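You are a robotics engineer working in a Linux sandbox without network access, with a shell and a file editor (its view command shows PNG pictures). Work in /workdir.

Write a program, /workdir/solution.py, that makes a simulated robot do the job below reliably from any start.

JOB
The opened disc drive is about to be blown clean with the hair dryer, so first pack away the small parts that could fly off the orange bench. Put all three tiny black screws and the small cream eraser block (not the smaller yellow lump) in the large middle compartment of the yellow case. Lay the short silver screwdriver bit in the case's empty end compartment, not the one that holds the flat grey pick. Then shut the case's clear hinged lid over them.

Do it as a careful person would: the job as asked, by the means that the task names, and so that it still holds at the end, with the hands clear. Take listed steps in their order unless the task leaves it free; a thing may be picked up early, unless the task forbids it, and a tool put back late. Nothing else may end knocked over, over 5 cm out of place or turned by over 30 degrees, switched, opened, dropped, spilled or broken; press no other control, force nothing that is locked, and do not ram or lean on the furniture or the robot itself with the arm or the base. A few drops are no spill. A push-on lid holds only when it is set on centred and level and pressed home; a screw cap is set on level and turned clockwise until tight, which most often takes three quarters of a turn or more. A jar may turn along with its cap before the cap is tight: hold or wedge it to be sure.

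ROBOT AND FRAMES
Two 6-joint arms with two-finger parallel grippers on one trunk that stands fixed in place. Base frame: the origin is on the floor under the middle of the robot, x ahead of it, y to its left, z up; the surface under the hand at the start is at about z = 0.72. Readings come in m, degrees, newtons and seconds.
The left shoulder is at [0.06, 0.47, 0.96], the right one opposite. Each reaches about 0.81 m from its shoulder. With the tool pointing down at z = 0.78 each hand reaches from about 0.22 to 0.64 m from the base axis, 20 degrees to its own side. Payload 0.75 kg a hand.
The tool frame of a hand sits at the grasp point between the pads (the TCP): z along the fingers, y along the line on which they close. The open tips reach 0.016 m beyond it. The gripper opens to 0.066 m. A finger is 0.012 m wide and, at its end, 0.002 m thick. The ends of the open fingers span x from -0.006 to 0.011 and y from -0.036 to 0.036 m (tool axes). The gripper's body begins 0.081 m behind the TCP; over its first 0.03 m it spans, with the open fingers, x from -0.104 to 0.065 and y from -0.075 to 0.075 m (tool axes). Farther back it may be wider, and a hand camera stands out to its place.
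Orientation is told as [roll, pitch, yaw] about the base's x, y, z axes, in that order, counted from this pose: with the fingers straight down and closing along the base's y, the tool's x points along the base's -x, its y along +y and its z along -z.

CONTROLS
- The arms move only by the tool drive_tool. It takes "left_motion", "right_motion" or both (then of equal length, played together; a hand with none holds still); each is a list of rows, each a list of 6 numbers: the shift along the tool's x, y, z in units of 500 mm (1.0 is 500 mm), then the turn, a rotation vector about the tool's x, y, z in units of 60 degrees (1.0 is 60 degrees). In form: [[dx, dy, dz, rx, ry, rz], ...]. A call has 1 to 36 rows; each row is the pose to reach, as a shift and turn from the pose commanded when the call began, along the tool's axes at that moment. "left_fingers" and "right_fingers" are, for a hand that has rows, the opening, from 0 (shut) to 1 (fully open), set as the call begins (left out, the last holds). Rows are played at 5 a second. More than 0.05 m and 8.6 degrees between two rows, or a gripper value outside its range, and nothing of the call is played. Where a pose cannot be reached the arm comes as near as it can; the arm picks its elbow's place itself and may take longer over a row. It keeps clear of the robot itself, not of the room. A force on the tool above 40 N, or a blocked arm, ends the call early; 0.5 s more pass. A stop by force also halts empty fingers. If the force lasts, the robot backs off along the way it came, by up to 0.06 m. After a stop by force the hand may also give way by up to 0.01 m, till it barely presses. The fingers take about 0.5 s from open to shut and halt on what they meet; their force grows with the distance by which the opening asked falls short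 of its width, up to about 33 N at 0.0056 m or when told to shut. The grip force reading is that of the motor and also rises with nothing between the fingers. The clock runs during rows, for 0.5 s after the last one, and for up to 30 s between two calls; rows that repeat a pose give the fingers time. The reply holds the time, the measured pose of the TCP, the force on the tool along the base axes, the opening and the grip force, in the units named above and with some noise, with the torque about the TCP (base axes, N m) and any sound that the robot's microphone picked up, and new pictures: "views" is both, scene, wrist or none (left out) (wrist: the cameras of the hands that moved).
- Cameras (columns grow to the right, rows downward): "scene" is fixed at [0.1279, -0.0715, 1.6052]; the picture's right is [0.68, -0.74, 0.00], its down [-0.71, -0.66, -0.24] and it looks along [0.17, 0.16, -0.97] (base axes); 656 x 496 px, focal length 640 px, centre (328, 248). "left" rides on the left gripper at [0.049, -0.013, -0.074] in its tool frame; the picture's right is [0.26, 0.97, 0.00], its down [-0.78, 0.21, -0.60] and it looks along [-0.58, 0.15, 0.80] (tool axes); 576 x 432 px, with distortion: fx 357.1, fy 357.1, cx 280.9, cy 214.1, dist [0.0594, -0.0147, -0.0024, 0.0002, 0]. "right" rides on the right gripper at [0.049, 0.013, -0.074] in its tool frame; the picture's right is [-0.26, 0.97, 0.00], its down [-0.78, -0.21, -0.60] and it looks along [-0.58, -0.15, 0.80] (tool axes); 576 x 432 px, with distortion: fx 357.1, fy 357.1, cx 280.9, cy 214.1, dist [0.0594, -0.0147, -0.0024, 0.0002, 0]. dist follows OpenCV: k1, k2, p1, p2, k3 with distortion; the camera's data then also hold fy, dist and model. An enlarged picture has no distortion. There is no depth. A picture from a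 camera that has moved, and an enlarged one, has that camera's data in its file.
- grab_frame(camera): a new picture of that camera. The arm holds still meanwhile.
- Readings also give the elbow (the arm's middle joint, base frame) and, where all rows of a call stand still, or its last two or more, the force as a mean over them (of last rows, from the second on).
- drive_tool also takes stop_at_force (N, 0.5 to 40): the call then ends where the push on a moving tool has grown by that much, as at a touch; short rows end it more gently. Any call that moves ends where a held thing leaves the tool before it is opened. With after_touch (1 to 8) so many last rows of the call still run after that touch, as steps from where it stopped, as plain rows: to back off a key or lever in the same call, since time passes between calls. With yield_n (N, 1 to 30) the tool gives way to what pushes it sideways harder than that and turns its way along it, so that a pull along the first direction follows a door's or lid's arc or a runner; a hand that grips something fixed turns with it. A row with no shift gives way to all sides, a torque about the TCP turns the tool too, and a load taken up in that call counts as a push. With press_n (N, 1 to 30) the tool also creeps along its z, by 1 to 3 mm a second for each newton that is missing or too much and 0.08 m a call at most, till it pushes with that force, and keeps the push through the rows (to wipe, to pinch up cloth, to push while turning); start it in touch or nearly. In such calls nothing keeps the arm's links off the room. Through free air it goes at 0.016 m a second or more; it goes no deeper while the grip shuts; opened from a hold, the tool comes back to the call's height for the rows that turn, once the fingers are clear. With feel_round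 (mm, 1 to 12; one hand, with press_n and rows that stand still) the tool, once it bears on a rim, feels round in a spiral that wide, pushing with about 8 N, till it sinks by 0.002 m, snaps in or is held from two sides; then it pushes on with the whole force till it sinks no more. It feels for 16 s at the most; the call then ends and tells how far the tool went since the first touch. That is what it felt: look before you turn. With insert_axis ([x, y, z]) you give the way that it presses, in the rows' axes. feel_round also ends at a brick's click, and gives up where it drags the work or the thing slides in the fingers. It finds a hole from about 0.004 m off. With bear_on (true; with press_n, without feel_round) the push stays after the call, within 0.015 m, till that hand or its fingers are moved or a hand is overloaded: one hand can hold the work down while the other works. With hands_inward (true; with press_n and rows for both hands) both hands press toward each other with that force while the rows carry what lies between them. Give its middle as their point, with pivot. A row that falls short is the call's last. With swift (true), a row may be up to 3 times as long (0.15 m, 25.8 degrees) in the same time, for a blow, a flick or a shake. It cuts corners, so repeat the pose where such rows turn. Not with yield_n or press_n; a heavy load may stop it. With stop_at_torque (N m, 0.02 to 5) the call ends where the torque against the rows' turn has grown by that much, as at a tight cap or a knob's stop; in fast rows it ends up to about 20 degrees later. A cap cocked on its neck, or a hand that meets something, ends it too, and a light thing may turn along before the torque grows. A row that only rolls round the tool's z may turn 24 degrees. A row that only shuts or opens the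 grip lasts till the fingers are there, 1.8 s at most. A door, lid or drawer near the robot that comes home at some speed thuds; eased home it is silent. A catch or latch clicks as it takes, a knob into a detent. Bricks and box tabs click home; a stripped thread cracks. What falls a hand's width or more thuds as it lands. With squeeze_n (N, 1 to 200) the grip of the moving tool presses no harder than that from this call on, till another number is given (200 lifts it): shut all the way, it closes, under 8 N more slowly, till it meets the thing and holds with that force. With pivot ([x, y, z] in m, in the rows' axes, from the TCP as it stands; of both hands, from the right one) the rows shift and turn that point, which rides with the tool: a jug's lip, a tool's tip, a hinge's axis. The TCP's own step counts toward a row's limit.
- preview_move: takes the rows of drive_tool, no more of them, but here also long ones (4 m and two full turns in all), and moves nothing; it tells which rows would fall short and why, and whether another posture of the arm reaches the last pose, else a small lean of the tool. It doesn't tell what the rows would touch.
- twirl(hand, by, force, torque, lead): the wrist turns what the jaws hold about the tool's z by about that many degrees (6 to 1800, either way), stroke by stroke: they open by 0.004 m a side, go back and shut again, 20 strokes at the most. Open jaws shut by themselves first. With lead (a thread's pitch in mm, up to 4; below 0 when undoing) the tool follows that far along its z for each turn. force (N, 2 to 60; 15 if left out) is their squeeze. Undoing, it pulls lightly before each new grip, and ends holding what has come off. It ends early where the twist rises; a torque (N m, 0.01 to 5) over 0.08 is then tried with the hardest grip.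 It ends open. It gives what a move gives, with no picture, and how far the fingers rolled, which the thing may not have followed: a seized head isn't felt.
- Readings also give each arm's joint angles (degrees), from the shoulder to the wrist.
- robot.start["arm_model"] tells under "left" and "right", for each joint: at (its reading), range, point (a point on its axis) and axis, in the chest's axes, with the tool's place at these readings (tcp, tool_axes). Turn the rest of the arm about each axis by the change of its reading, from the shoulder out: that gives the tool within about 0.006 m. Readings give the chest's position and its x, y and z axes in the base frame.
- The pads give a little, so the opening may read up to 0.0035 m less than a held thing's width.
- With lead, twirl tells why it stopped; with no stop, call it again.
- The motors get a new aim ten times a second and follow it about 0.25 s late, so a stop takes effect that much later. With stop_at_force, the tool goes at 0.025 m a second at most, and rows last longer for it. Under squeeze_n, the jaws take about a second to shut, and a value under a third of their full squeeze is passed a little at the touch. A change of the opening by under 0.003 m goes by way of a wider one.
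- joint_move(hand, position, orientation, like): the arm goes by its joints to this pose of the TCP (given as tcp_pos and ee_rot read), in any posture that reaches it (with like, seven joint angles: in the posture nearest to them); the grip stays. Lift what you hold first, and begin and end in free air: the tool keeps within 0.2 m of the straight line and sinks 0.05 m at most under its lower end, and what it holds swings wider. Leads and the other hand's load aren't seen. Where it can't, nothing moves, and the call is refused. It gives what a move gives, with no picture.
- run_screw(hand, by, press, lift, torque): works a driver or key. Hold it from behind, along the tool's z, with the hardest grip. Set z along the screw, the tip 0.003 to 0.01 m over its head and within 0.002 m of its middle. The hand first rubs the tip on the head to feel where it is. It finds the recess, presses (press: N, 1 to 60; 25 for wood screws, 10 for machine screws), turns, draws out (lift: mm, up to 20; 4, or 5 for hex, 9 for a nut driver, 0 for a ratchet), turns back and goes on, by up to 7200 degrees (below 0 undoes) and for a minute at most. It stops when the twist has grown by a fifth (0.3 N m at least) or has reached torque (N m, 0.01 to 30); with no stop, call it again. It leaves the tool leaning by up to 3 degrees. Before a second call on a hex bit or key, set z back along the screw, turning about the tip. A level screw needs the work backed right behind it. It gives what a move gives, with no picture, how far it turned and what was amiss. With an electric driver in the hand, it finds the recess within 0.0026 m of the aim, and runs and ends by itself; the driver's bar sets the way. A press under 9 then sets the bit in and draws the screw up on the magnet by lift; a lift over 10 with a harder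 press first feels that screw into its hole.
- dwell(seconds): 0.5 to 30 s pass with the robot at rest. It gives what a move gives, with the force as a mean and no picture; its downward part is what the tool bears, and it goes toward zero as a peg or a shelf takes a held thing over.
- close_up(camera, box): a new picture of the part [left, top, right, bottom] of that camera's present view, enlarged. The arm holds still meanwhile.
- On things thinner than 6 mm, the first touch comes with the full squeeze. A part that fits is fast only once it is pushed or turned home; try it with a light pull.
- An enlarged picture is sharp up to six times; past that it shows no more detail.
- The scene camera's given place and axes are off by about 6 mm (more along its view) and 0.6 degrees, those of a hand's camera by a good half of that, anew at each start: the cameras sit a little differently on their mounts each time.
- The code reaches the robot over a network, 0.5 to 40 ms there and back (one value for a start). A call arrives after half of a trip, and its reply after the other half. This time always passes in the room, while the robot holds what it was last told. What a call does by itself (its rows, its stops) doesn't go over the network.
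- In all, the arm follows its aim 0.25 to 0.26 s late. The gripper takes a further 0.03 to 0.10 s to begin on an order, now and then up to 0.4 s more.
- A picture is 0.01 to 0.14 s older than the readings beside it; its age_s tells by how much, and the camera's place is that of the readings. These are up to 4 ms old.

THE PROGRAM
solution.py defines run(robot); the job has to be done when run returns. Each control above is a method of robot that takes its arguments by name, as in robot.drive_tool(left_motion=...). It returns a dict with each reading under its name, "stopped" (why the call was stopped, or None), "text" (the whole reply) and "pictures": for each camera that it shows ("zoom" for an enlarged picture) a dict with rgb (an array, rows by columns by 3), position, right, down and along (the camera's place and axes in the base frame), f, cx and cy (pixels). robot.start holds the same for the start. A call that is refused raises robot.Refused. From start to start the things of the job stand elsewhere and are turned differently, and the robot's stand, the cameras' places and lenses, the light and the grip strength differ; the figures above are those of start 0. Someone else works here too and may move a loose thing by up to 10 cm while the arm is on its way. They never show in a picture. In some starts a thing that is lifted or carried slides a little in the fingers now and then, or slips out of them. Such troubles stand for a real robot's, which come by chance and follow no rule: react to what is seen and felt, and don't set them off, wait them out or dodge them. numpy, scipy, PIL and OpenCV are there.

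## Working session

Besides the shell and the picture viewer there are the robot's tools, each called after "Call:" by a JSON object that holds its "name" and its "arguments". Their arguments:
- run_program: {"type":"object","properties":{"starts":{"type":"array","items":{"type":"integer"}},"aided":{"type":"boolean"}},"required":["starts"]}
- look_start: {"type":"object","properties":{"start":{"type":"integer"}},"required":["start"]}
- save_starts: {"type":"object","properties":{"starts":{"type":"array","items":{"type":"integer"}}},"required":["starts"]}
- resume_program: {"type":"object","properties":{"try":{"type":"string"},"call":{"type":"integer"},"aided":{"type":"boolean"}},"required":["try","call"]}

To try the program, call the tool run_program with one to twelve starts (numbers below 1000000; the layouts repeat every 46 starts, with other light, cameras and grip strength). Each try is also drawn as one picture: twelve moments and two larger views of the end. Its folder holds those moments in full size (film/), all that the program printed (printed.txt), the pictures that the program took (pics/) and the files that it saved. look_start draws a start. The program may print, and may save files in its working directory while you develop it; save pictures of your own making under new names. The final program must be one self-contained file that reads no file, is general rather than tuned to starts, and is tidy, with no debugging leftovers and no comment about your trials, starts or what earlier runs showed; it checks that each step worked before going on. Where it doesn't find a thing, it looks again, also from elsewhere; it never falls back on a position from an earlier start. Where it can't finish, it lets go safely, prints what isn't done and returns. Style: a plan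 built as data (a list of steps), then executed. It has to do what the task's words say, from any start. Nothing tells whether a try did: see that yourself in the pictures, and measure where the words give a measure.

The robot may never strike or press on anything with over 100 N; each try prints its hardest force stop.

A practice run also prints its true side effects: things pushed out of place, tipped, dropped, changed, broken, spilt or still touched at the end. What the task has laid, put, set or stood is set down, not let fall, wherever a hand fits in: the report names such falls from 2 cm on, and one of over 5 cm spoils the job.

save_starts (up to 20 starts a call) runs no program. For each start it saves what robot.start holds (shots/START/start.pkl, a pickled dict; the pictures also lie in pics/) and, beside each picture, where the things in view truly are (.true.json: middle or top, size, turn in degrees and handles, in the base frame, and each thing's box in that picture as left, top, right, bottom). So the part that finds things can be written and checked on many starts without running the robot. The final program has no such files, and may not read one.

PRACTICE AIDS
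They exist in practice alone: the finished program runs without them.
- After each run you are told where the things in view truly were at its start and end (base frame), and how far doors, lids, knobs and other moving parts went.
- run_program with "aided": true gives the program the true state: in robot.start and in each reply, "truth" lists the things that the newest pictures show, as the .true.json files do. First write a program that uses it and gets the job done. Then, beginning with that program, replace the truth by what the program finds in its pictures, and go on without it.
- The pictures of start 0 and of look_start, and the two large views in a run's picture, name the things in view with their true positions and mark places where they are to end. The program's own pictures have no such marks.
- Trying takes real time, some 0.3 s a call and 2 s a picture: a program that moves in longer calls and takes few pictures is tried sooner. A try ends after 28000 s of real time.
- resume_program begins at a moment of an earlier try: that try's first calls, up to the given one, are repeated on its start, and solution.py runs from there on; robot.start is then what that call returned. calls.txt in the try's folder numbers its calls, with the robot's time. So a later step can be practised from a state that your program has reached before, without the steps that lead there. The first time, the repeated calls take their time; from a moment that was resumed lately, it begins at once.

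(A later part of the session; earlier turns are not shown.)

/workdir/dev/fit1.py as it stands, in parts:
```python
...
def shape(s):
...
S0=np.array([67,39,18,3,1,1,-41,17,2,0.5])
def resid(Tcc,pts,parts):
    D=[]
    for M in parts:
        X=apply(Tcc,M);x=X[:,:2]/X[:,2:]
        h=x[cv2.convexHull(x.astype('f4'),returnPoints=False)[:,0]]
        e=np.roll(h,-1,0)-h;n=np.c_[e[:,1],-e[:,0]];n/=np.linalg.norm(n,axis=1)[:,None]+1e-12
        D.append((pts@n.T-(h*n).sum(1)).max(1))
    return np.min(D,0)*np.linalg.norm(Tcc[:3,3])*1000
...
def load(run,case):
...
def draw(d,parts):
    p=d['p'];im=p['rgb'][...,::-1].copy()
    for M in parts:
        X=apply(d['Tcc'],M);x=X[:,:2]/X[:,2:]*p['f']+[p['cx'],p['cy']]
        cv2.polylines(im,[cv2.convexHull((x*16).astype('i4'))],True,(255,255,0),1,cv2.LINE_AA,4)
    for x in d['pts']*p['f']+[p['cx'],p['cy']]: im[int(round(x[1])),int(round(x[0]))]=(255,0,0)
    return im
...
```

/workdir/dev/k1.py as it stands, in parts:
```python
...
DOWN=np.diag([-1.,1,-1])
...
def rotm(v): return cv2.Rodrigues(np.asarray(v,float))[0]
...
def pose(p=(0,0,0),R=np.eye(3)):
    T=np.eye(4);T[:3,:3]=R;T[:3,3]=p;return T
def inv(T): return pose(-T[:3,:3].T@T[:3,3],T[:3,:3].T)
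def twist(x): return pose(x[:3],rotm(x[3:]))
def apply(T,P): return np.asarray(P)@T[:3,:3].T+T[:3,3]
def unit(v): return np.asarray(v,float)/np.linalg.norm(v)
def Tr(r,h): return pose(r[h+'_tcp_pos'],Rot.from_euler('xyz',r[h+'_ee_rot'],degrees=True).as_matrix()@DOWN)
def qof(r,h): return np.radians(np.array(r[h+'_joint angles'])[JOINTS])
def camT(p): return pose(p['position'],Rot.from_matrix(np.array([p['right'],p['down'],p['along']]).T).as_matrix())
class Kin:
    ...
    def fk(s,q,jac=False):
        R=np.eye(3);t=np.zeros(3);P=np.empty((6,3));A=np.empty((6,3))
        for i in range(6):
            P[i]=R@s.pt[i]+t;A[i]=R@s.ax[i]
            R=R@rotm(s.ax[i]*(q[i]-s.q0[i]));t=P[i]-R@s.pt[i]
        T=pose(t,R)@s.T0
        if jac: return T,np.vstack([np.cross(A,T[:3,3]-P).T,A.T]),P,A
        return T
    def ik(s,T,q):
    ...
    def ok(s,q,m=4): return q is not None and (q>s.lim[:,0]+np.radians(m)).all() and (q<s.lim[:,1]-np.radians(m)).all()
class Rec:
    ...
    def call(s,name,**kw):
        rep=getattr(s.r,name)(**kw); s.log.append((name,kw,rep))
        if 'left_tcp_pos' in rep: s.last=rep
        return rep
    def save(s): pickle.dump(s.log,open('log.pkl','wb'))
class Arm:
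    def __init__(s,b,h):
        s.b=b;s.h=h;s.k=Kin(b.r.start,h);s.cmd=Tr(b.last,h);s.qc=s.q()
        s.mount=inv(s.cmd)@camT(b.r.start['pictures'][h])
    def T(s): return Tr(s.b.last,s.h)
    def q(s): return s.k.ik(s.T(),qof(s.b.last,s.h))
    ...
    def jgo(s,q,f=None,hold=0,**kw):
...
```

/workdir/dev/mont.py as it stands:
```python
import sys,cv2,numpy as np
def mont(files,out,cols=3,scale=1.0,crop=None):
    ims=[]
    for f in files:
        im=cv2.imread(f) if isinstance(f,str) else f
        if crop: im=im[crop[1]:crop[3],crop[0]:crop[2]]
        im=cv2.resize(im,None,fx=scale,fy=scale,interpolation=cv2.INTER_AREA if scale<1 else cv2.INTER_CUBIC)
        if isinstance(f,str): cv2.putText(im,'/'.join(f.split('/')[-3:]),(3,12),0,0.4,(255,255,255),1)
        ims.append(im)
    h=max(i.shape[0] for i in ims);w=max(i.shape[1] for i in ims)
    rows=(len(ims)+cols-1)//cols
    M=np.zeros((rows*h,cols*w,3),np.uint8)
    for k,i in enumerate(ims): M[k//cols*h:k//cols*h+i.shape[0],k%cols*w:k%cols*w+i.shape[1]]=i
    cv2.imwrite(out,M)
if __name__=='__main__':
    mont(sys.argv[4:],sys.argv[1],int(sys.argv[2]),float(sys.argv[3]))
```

View /workdir/view/a.png

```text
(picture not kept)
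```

```bash
cd /workdir; cat > dev/fit2.py <<'E'
from fit1 import *
D=pickle.load(open('/tmp/D.pkl','rb'))
parts=shape(S0)
def grav(k,q):
    T,J,P,A=k.fk(q,True)
    ms=[(1,0.8,(P[1]+P[2])/2+0.25*(P[2]-P[1])),(2,0.8,P[2]+0.35*(P[4]-P[2])),(3,0.4,P[2]+0.85*(P[4]-P[2])),(4,0.4,P[4]+0.25*(T[:3,3]-P[4])),(5,0.7,apply(T,[-0.025,0,-0.1]))]
    return np.array([sum(np.cross(c-P[j],[0,0,-9.81*m])@A[j] for i,m,c in ms if i>=j) for j in range(6)])
for run in ('006_start0','006_start2'):
  for h in ('left','right'):
    ds=[d for d in D if d['run']==run and d['h']==h]
    k=Kin(ds[0]['start'],h)
    for d in ds:
        d['q']=k.ik(d['T'],d['q']);d['g']=grav(k,d['q'])
        r=resid(d['Tcc'],d['pts'],parts);d['in']=d['pts'][np.abs(r)<0.5][::2]
    for name,n in (('offsets',12),('offs+flex',17),('offs+flex+bl',20)):
        def cam(x,d):
            dq=x[:6].copy()
            if n>12:dq[1:]+=x[12:17]*d['g'][1:]/[6,3,0.3,0.5,0.1]
            if n>17:dq[3:]+=x[17:20]*np.tanh(d['g'][3:]/[0.1,0.1,0.03])
            return k.fk(d['q']+dq)@inv(d['T'])@d['C']@twist(x[6:12])
        sig=np.r_[[0.05]*6,[0.003]*3,[0.006]*3,[0.03]*8][:n]
        def f(x): return np.r_[np.concatenate([resid(inv(cam(x,d))@d['W'],d['in'],parts) for d in ds]),x/sig]
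        r=least_squares(f,np.zeros(n),x_scale=sig,loss='soft_l1',max_nfev=20)
        print(run,h,name,'rms %.2f'%np.sqrt(np.mean(r.fun[:-n]**2)),'dq',np.degrees(r.x[:6]),'mount',r.x[6:9]*1000,np.degrees(r.x[9:12]),np.degrees(r.x[12:]))
        print('    ',np.array([np.sqrt(np.mean(resid(inv(cam(r.x,d))@d['W'],d['in'],parts)**2)) for d in ds]))
E
cd /workdir; time python3 dev/fit2.py
```

```text
006_start0 left offsets rms 0.53 dq [ 1.9   0.49 -0.61 -4.75 -0.07  0.17] mount [-1.53  3.29 -2.1 ] [-0.59 -0.37 -0.13] []
     [0.31 0.3  0.29 0.24 0.38 0.25 0.34 0.29 0.93 0.81 1.64 0.33 0.36 0.33]
006_start0 left offs+flex rms 0.53 dq [ 1.9   0.46 -0.53 -4.73 -0.03  0.18] mount [-1.65  2.7  -1.39] [-0.65 -0.35 -0.12] [-0.03 -0.02  0.06  0.02 -0.11]
     [0.28 0.33 0.3  0.23 0.35 0.21 0.32 0.29 0.96 0.82 1.63 0.35 0.32 0.3 ]
006_start0 left offs+flex+bl rms 0.53 dq [ 1.92  0.3  -0.22 -4.78 -0.04  0.21] mount [-1.8   2.9  -1.16] [-0.57 -0.34 -0.12] [ 0.04 -0.23  0.03 -0.09 -0.7   0.05  0.12  0.27]
     [0.26 0.32 0.3  0.2  0.26 0.19 0.31 0.33 0.95 0.81 1.66 0.33 0.31 0.29]
006_start0 right offsets rms 1.08 dq [ 1.21  0.54 -0.33 -1.02 -1.81 -6.76] mount [0.13 2.66 1.68] [-0.01 -0.24 -0.3 ] []
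     [0.5  0.67 0.27 0.29 0.51 0.35 0.25 0.95 1.07 0.43 3.76 1.19 0.52 0.29]
006_start0 right offs+flex rms 1.06 dq [ 1.16 -1.54  0.19 -0.91 -1.91 -6.87] mount [-0.54 -1.55  7.9 ] [-0.27 -0.13 -0.21] [ 0.46  0.17  0.39  0.65 -0.01]
     [0.46 0.67 0.28 0.31 0.5  0.29 0.26 0.67 0.94 0.41 3.75 0.99 0.62 0.38]
006_start0 right offs+flex+bl rms 0.64 dq [ 1.4  -2.28 -0.66 -1.28 -1.34 -6.45] mount [ 0.08 -2.74  8.94] [-0.35 -0.06 -0.18] [ 0.92  0.39 -0.29  2.68  3.6   0.54 -0.47 -1.66]
     [0.64 0.84 0.41 0.38 0.58 0.41 0.35 0.71 0.87 0.61 1.34 0.56 0.62 0.53]
006_start2 left offsets rms 0.25 dq [-0.68 -0.01  0.05  1.43  0.26 -1.11] mount [-2.76 -1.97 -8.51] [-0.06  0.1   0.12] []
     [0.23 0.28 0.28 0.25 0.23 0.17 0.29 0.19 0.2  0.24 0.36 0.25 0.26 0.24]
006_start2 left offs+flex rms 0.23 dq [-0.67  0.23 -0.26  1.41  0.25 -1.04] mount [-2.78 -1.51 -9.23] [-0.02  0.09  0.12] [-0.05  0.13 -0.04  0.04 -0.19]
     [0.2  0.25 0.26 0.25 0.24 0.18 0.24 0.19 0.22 0.22 0.31 0.25 0.25 0.24]
006_start2 left offs+flex+bl rms 0.23 dq [-0.67  0.26 -0.29  1.41  0.24 -1.06] mount [-2.86 -1.55 -9.23] [-0.03  0.1   0.13] [-0.07  0.15 -0.02  0.05 -0.76 -0.02 -0.01  0.31]
     [0.18 0.25 0.24 0.23 0.24 0.17 0.22 0.19 0.22 0.23 0.3  0.27 0.26 0.23]
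006_start2 right offsets rms 0.55 dq [ 0.41  0.31 -0.4  -2.54  1.29 -1.49] mount [-1.73  1.88  4.13] [ 0.27 -0.07 -0.07] []
     [2.16 0.37 0.32 0.33 0.36 0.42 0.33 0.38 0.37 0.53 0.41 0.63 0.48 0.35]
006_start2 right offs+flex rms 0.49 dq [ 0.47  1.03  0.23 -2.68  1.58 -1.52] mount [-1.95  1.42  4.25] [ 0.14 -0.02 -0.  ] [-0.26 -0.58 -0.03  0.01  0.3 ]
     [1.96 0.42 0.32 0.34 0.35 0.32 0.29 0.36 0.37 0.34 0.33 0.39 0.43 0.41]
006_start2 right offs+flex+bl rms 0.48 dq [ 0.48  0.85  0.19 -2.66  1.57 -1.49] mount [-1.88  1.31  4.7 ] [ 0.16 -0.05 -0.02] [-0.22 -0.51 -0.07  0.07  1.11  0.06 -0.04 -0.45]
     [1.88 0.49 0.27 0.33 0.39 0.33 0.3  0.37 0.35 0.31 0.31 0.41 0.42 0.38]
real	0m16.144s
user	0m27.633s
sys	0m0.204s
```

```bash
cd /workdir; sed -i "s/^        print(len(s.b.log)-1,s.h,'dq'.*$/        pass/" dev/k1.py; cat > dev/e3.py <<'E'
def run(robot):
    np.set_printoptions(suppress=True,linewidth=200)
    b=Rec(robot)
    off={'left':np.radians([-0.68,-0.01,0.05,1.43,0.26,-1.11]),'right':np.radians([0.41,0.31,-0.4,-2.54,1.29,-1.49])}
    try:
        A={h:Arm(b,h) for h in ('left','right')}
        def go(h,T,**k):
            a=A[h];q=a.k.ik(T,a.qc)
            if not a.k.ok(q): print('unreach',h,T);return
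            a.jgo(q-off[h],**k)
        L,R=A['left'],A['right']
        go('left',pose([0.27,0.12,0.78],DOWN)); go('right',pose([0.45,-0.17,0.78],rotm([0,0,-0.3])@DOWN))
        for h,a in A.items():
            for f in (1,0.6,0.3,0.08,0):
                a.jgo(a.qc,f=f,hold=4)
                cx=290 if h=='left' else 272
                w=150 if f>0.5 else 60
                b.call('close_up',camera=h,box=[cx-w,int(140-w*0.75),cx+w,int(140+w*0.75)])
        go('left',pose([0.36,0.10,0.86],DOWN),f=0.35)
        go('right',pose([0.36,-0.27,0.88],rotm([0,0,np.pi/2])@DOWN),f=1)
        al=np.array([0,1.,0]);rt=unit(np.cross([0,0,1],al));C=pose([0.36,-0.25,0.94],np.array([rt,np.cross(al,rt),al]).T)
        go('right',C@inv(R.mount),hold=3)
        for yaw in (0,-45,-90,-135,-180):
            go('left',pose([0.36,0.10,0.86],rotm([0,0,np.radians(yaw)])@DOWN),hold=3)
            b.call('close_up',camera='right',box=[121,94,441,334])
    finally:
        b.save()
E
cat dev/k1.py dev/e3.py > solution.py
```

```text
(no output)
```

Call:
{"name": "run_program", "arguments": {"starts": [2], "aided": true}}

```text
start 2: the program ran to its end; ended at 38 s after 35 calls; force stops 0; side effects: none; picture: runs/007_start2/film.png
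truly, at the start (base frame, m): screw case middle well top [0.457, 0.002, 0.723], turned -45.0 degrees; laptop screw middle [0.577, -0.089, 0.723], turned -178.0 degrees; eraser middle [0.351, 0.151, 0.723], turned 111.0 degrees; driver bit middle [0.374, 0.019, 0.723], turned 41.0 degrees; screw case near well top [0.428, -0.027, 0.723], turned -45.0 degrees; clear case lid middle [0.499, -0.033, 0.774], turned to 110.0 degrees (shut 0.0, open 180.0); screw case middle [0.46, 0.007, 0.729], turned -45.0 degrees; laser sled middle [0.565, 0.333, 0.76], slid to 0.0 (shut 0.0, open 0.016); near memory clip middle [0.604, 0.198, 0.748], turned to 0.0 degrees (shut 0.0, open 4.0); drive spindle middle [0.602, 0.324, 0.76], turned to -0.0 degrees (shut 0.0, open 360.0); prying pick middle [0.48, 0.048, 0.724], turned -45.0 degrees; disc tray middle [0.593, 0.339, 0.756], slid to 0.0 (shut 0.0, open 0.095); disc drive middle [0.603, 0.323, 0.758], turned -56.0 degrees; memory module middle [0.623, 0.227, 0.746], turned -40.0 degrees; zero knob middle [0.351, 0.433, 0.755], turned to -0.0 degrees (shut -90.0, open 90.0); opened laptop middle [0.612, 0.231, 0.74], turned -40.0 degrees
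truly, at the end (base frame, m): laptop screw middle [0.33, 0.134, 0.723], turned -53.0 degrees; screw case middle well top [0.457, 0.002, 0.723], turned -45.0 degrees; eraser middle [0.351, 0.151, 0.723], turned 111.0 degrees; driver bit middle [0.374, 0.019, 0.723], turned 41.0 degrees; screw case near well top [0.428, -0.027, 0.723], turned -45.0 degrees; clear case lid middle [0.499, -0.033, 0.774], turned to 110.0 degrees (shut 0.0, open 180.0); prying pick middle [0.48, 0.048, 0.724], turned -45.0 degrees; screw case middle [0.46, 0.007, 0.729], turned -45.0 degrees; near memory clip middle [0.604, 0.198, 0.748], turned to 0.0 degrees (shut 0.0, open 4.0); memory module middle [0.623, 0.227, 0.746], turned -40.0 degrees; black laptop lid middle [0.611, 0.23, 0.723], turned to -0.0 degrees (shut 0.0, open 125.0); opened laptop middle [0.612, 0.231, 0.74], turned -40.0 degrees; test lead middle [0.27, 0.377, 0.73]; red meter plug middle [0.307, 0.401, 0.758], turned -57.0 degrees; laser sled middle [0.565, 0.333, 0.76], slid to 0.0 (shut 0.0, open 0.016); disc drive middle [0.603, 0.323, 0.758], turned -56.0 degrees
truly, parts that move: clear case lid turns from 0 (shut) to 180 (open) degrees: 110 at the start, 110 to 110 on the way, 110 at the end; laser sled slides from 0 (shut) to 16 (open) mm: 0 at the start, 0 to 0 on the way, 0 at the end; near memory clip turns from 0 (shut) to 4 (open) degrees: 0 at the start, 0 to 0 on the way, 0 at the end; drive spindle turns from 0 (shut) to 360 (open) degrees: -0 at the start, -0 to -0 on the way, -0 at the end; disc tray slides from 0 (shut) to 95 (open) mm: 0 at the start, 0 to 0 on the way, 0 at the end; zero knob turns from -90 (shut) to 90 (open) degrees: -0 at the start, -0 to -0 on the way, -0 at the end; range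 dial turns from 0 (shut) to 330 (open) degrees: -0 at the start, -0 to -0 on the way, -0 at the end; black laptop lid turns from 0 (shut) to 125 (open) degrees: -0 at the start, -0 to -0 on the way, -0 at the end
```

```bash
cd /workdir; cat > /tmp/a.py <<'E'
import sys; sys.path.insert(0,'dev')
from k1 import *
from mont import mont
L=pickle.load(open('runs/007_start2/log.pkl','rb'))
off={'left':np.radians([-0.68,-0.01,0.05,1.43,0.26,-1.11]),'right':np.radians([0.41,0.31,-0.4,-2.54,1.29,-1.49])}
K={h:Kin(L[0][2],h) for h in off}
Z=[]
for n,kw,r in L:
    if 'left_tcp_pos' in r:last=r
    if n=='close_up':Z.append((last,r['pictures']['zoom']))
g=lambda p:(255*(p['rgb'][...,::-1]/255.)**0.6).astype('u1')
mont([g(p) for l,p in Z[:10]],'view/a.png',5,0.7)
print([(l['left_finger_gap'],l['right_finger_gap']) for l,p in Z[:10]])
ims=[]
for (l,p),axis in zip([Z[10],Z[12],Z[14]],(0,1,0)):
    T=K['left'].fk(qof(l,'left')+off['left'])
    C=K['right'].fk(qof(l,'right')+off['right'])@inv(Tr(l,'right'))@camT(p)@twist(np.r_[np.array([-1.73,1.88,4.13])/1000,np.radians([0.27,-0.07,-0.07])])
    a,z=np.meshgrid(np.arange(-0.125,0.125,0.0004),np.arange(-0.23,0.03,0.0004))
    P=np.zeros(a.shape+(3,));P[...,axis]=a;P[...,2]=z
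    X=apply(inv(C)@T,P);print(apply(inv(T),C[:3,3]))
    im=cv2.remap(g(p),(X[...,0]/X[...,2]*p['f']+p['cx']).astype('f4'),(X[...,1]/X[...,2]*p['f']+p['cy']).astype('f4'),cv2.INTER_CUBIC)
    o=im.copy()
    for v in range(-120,121,20): x=int((v+125)/0.4);cv2.line(o,(x,0),(x,999),(0,255,0));cv2.putText(im,str(v),(x,12),0,0.4,(0,0,255))
    for v in range(-220,21,20): y=int((v+230)/0.4);cv2.line(o,(0,y),(999,y),(0,255,0));cv2.putText(im,str(v),(0,y),0,0.4,(0,0,255))
    ims.append(cv2.addWeighted(im,0.75,o,0.25,0))
mont(ims,'view/b.png',3)
E
python3 /tmp/a.py
```

```text
[(0.066, 0.066), (0.0399, 0.066), (0.0201, 0.066), (0.006, 0.066), (0.0, 0.066), (0.0, 0.066), (0.0, 0.0399), (0.0, 0.0201), (0.0, 0.006), (0.0, 0.0)]
[-0.00320926 -0.34592363 -0.07340701]
[-3.46570874e-01 -1.86163572e-04 -7.10669522e-02]
[ 0.00034936  0.34674205 -0.07318999]
```

View /workdir/view/a.png

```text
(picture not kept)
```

View /workdir/view/b.png

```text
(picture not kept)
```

```bash
cd /workdir
cat > dev/fit3.py <<'E'
from fit1 import *
L=pickle.load(open('runs/007_start2/log.pkl','rb'))
Z=[]
for n,kw,r in L:
    if 'left_tcp_pos' in r:last=r
    if n=='close_up':h=kw['camera'];Z.append(dict(h=h,g=last[h+'_finger_gap'],p=r['pictures']['zoom'],M=inv(Tr(last,h))@camT(r['pictures']['zoom'])))
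Z=Z[:10]
def fpts(p):
    im=cv2.GaussianBlur(p['rgb'].astype('f4'),(0,0),1.0);R=im[...,0]
    m=(R<0.6*np.percentile(R,70)).astype('u1')
    cs,_=cv2.findContours(m,cv2.RETR_EXTERNAL,cv2.CHAIN_APPROX_NONE);out=[]
    for c in sorted(cs,key=cv2.contourArea)[-2:]:
        if cv2.contourArea(c)<1500: continue
        c=c[:,0].astype(float);top=c[c[:,1].argmin()]
        c=c[(np.linalg.norm(c-top,axis=1)<0.11*p['f'])&(c>2).all(1)&(c<[573,429]).all(1)]
        out.append(c[::3])
    return (np.vstack(out)-[p['cx'],p['cy']])/p['f']
def fshape(s,g):
    x1,x0,zt,a,b,sx1,sx0,si,so,dz,dzx=s;out=[]
    for sg in (1,-1):
        out.append(np.array([[x+sx*d,sg*(g*500+y+sy*d),zt-d+e+ex] for d in (0,45) for x,sx,ex in ((x1,sx1,0),(x0,-sx0,dzx)) for y,sy,e in ((a,si,0),(b,so,dz))])/1000)
    return out
s0=np.array([8,-2,16,0,1.2,0.27,0.37,0.09,0.5,0,0]);ss=np.array([3,3,3,3,3,.3,.3,.3,.3,.3,.3])
for z in Z:z['pts']=fpts(z['p'])
pri={'left':np.r_[np.array([-2.76,-1.97,-8.51])/1000,np.radians([-0.06,0.1,0.12])],'right':np.r_[np.array([-1.73,1.88,4.13])/1000,np.radians([0.27,-0.07,-0.07])]}
sm=np.array([1e-3]*3+[3e-3]*3)
def rr(x,z):
    m=x[11:17] if z['h']=='left' else x[17:23]
    return resid(inv(z['M']@twist(m)),z['pts'],fshape(x[:11],z['g']))
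def f(x): return np.r_[np.concatenate([rr(x,z) for z in Z if z['g']>0.001])/0.3,(x[:11]-s0)/ss,(x[11:17]-pri['left'])/sm,(x[17:]-pri['right'])/sm]
r=least_squares(f,np.r_[s0,pri['left'],pri['right']],x_scale=np.r_[ss,sm,sm],loss='soft_l1')
np.set_printoptions(precision=3)
print(r.x[:11]);print(r.x[11:14]*1000,np.degrees(r.x[14:17]),r.x[17:20]*1000,np.degrees(r.x[20:]))
print([(z['g'],round(float(np.sqrt(np.mean(rr(r.x,z)**2))),3),round(float(np.mean(rr(r.x,z))),3)) for z in Z])
E
python3 dev/fit3.py
cat > dev/fit4.py <<'E'
from fit1 import *
D=pickle.load(open('/tmp/D.pkl','rb'))
exec(open('dev/fit2.py').read().split('parts=shape(S0)')[1].split('for run in')[0])
X={('006_start0','left'):[1.9,0.49,-0.61,-4.75,-0.07,0.17,-1.53,3.29,-2.1,-0.59,-0.37,-0.13],('006_start0','right'):[1.21,0.54,-0.33,-1.02,-1.81,-6.76,0.13,2.66,1.68,-0.01,-0.24,-0.3],('006_start2','left'):[-0.68,-0.01,0.05,1.43,0.26,-1.11,-2.76,-1.97,-8.51,-0.06,0.1,0.12],('006_start2','right'):[0.41,0.31,-0.4,-2.54,1.29,-1.49,-1.73,1.88,4.13,0.27,-0.07,-0.07]}
parts=shape(S0)
for i,d in enumerate(D):
    x=np.array(X[d['run'],d['h']]);k=Kin(d['start'],d['h']);q=k.ik(d['T'],d['q'])
    M=inv(d['T'])@d['C']@twist(np.r_[x[6:9]/1000,np.radians(x[9:])])
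    sg=np.array([0.2,0.15,0.15,0.6,0.6,0.6])
    cam=lambda e:inv(k.fk(q+np.radians(x[:6]+e))@M)@d['W']
    e=np.zeros(6)
    for sc in (3,0.3): r=least_squares(lambda e:np.r_[resid(cam(e),d['pts'],parts),e/sg*0.5],e,loss='soft_l1',f_scale=sc);e=r.x
    d['Tcc']=cam(e)
    if i<28 or i>41: print(i,d['h'][0],np.round(np.degrees(q[3:])),'e',np.round(e,1),'g',grav(k,q)[3:],'med %.2f out %.2f'%(np.median(np.abs(r.fun)),np.mean(np.abs(r.fun)>0.7)))
mont([draw(D[i],parts) for i in (8,10,24,42,49,5)],'view/a.png',3)
E
python3 dev/fit4.py
```

```text
[ 3.766  3.246 26.339 -0.35  -0.413  0.188  0.578  0.081  0.486 -0.274 -1.146]
[-3.607 -0.937 -6.876] [-0.082  0.037  0.222] [-1.454  1.242  5.064] [ 0.309 -0.06  -0.055]
[(0.066, 16.489, 13.357), (0.0399, 0.503, 0.038), (0.0201, 0.371, -0.049), (0.006, 0.389, 0.108), (0.0, 0.729, -0.584), (0.066, 9.926, 5.957), (0.0399, 0.574, 0.15), (0.0201, 0.437, 0.098), (0.006, 0.303, 0.095), (0.0, 0.424, -0.334)]
0 l [ -26.   87. -108.] e [0.  0.  0.  0.  0.  0.2] g [0.24 0.05 0.01] med 0.09 out 0.03
1 l [-20.  89. -99.] e [ 0.5  0.   0.  -0.9  0.2  0.7] g [ 0.14  0.04 -0.  ] med 0.24 out 0.05
2 l [-16.  64. -81.] e [ 0.   0.1  0.1 -0.  -0.2  0.1] g [ 0.05  0.17 -0.03] med 0.09 out 0.05
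3 l [-15.  99. -56.] e [-0.1  0.   0.   0.2 -0.1  0. ] g [ 0.1   0.   -0.01] med 0.05 out 0.05
4 l [ 24.  87. -55.] e [ 0.1  0.   0.  -0.1 -0.2 -0.1] g [-0.47 -0.07  0.06] med 0.08 out 0.05
5 l [  1.  31. -54.] e [ 0.1  0.1  0.  -0.3 -0.2  0.3] g [-0.11  0.42 -0.05] med 0.07 out 0.03
6 l [ -3.  89. -37.] e [-0.1  0.   0.   0.1 -0.2 -0.2] g [-0.06  0.05  0.  ] med 0.10 out 0.04
7 l [  3.  75. -22.] e [-0.1  0.1  0.   0.2 -0.2 -0.2] g [-0.11  0.15  0.01] med 0.07 out 0.02
8 l [19. 81. 19.] e [-0.9 -0.3 -0.   1.3  0.9 -1.5] g [-0.21  0.12  0.05] med 0.12 out 0.09
9 l [ 5. 91. 22.] e [ 0.  -0.2 -0.   0.2  0.3 -0.1] g [-0.02  0.08  0.01] med 0.06 out 0.10
10 l [11. 57. 23.] e [ 0.  -0.2  0.   0.1  0.5 -0.1] g [-0.06  0.3   0.04] med 0.07 out 0.13
11 l [-12.  74.  77.] e [-0.3 -0.2 -0.3  0.7  0.3 -0.4] g [0.34 0.11 0.01] med 0.15 out 0.07
12 l [ 14.  74. 108.] e [-0.6 -0.  -0.1  1.2  0.1 -0.5] g [-0.05  0.19  0.03] med 0.18 out 0.02
13 l [  1.  62. 139.] e [-0.4 -0.1 -0.1  0.8  0.1 -0.5] g [0.1  0.24 0.04] med 0.22 out 0.07
14 r [   8.   68. -130.] e [ 0.3 -0.8  1.  -0.7 -0.8  0.3] g [-0.23 -0.07 -0.02] med 0.25 out 0.12
15 r [  11.   80. -110.] e [-0.5 -2.9  5.2  0.7 -4.2 -0.6] g [-0.31 -0.19  0.01] med 0.14 out 0.12
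16 r [-23.  77. -99.] e [ 0.   0.1  0.1 -0.1 -0.1 -0. ] g [ 0.18 -0.09  0.02] med 0.12 out 0.05
17 r [-16.  69. -99.] e [ 0.  -0.3  0.5 -0.1 -0.5  0.1] g [ 0.06 -0.04  0.01] med 0.15 out 0.05
18 r [-21.  86. -81.] e [-0.1  0.1  0.1  0.1 -0.2 -0.1] g [ 0.16 -0.13  0.02] med 0.18 out 0.06
19 r [-21.  82. -71.] e [-0.1 -0.   0.1  0.2 -0.2 -0.2] g [ 0.15 -0.09  0.01] med 0.24 out 0.05
20 r [-25.  84. -69.] e [-0.2 -0.   0.   0.2 -0.2 -0.3] g [ 0.21 -0.14  0.01] med 0.17 out 0.05
21 r [ -8.  59. -51.] e [ 0.  -0.   0.   0.1 -0.2 -0.2] g [-0.03  0.12 -0.02] med 0.07 out 0.03
22 r [ -4.  71. -44.] e [-2.6 -2.1  4.   3.1 -4.3 -4.4] g [-0.05  0.03  0.  ] med 0.37 out 0.22
23 r [ 13. 102.   6.] e [-0.8  0.   0.1  1.   0.1 -1. ] g [-0.18 -0.18  0.03] med 0.22 out 0.04
24 r [14. 38. 38.] e [ 0.4 -0.8  0.8  0.5 -0.   0.2] g [-0.01  0.33  0.05] med 0.15 out 0.18
25 r [ 5. 91. 71.] e [ 1.7  0.8  0.1 -2.4 -0.2  1.3] g [ 0.09 -0.09 -0.02] med 0.16 out 0.18
26 r [ 22.  67. 101.] e [ 0.1 -0.  -0.  -0.3 -0.2  0.7] g [-0.15  0.04  0.  ] med 0.13 out 0.05
27 r [ -3.  45. 165.] e [ 0.4  0.1  0.  -1.  -0.1  0.9] g [0.08 0.14 0.02] med 0.12 out 0.04
42 r [ 17.  72. -75.] e [-0.   0.   0.   0.1  0.7 -0. ] g [-0.37  0.02  0.02] med 0.07 out 0.10
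43 r [ -7.  75. -55.] e [ 0.1 -0.1 -0.2 -0.3  0.5  0.1] g [-0.04  0.11 -0.01] med 0.13 out 0.08
44 r [-14. 101. -54.] e [-0.1  0.  -0.   0.2 -0.   0.1] g [ 0.08 -0.01 -0.01] med 0.11 out 0.05
45 r [ -4.  91. -47.] e [ 0.3 -0.1 -0.1 -0.5  0.3  0.4] g [-0.06  0.03  0.  ] med 0.12 out 0.04
46 r [ 14.  94. -27.] e [ 0.1 -0.1 -0.  -0.1  0.1  0.3] g [-0.29 -0.    0.05] med 0.10 out 0.03
47 r [-17.  65. -18.] e [ 0.   0.1  0.  -0.2 -0.1 -0.1] g [ 0.15  0.18 -0.05] med 0.09 out 0.09
48 r [ 5. 96. -4.] e [ 0.5  0.   0.  -0.8 -0.   0.6] g [-0.09  0.03  0.02] med 0.07 out 0.06
49 r [16. 86. 15.] e [ 0.3 -0.  -0.  -0.6 -0.1  0.5] g [-0.2   0.09  0.04] med 0.10 out 0.09
50 r [16. 78. 16.] e [ 0.1  0.1  0.  -0.3 -0.1  0.2] g [-0.18  0.13  0.04] med 0.10 out 0.06
51 r [13. 51. 38.] e [ 0.1 -0.1  0.  -0.1  0.3  0.1] g [-0.03  0.33  0.05] med 0.08 out 0.06
52 r [-17.  48.  77.] e [ 0.3  0.6 -0.7 -0.9  0.7  0.5] g [0.31 0.24 0.03] med 0.12 out 0.07
53 r [-15.  32.  81.] e [ 0.4  0.7 -1.  -0.9  1.2  0.7] g [0.23 0.37 0.06] med 0.15 out 0.06
54 r [ 17.  58. 109.] e [ 0.1  0.1  0.  -0.2 -0.1 -0.1] g [-0.07  0.26  0.04] med 0.22 out 0.04
55 r [ 14.  70. 129.] e [ 0.1  0.1 -0.  -0.2 -0.1  0.1] g [-0.08  0.19  0.02] med 0.08 out 0.05
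```

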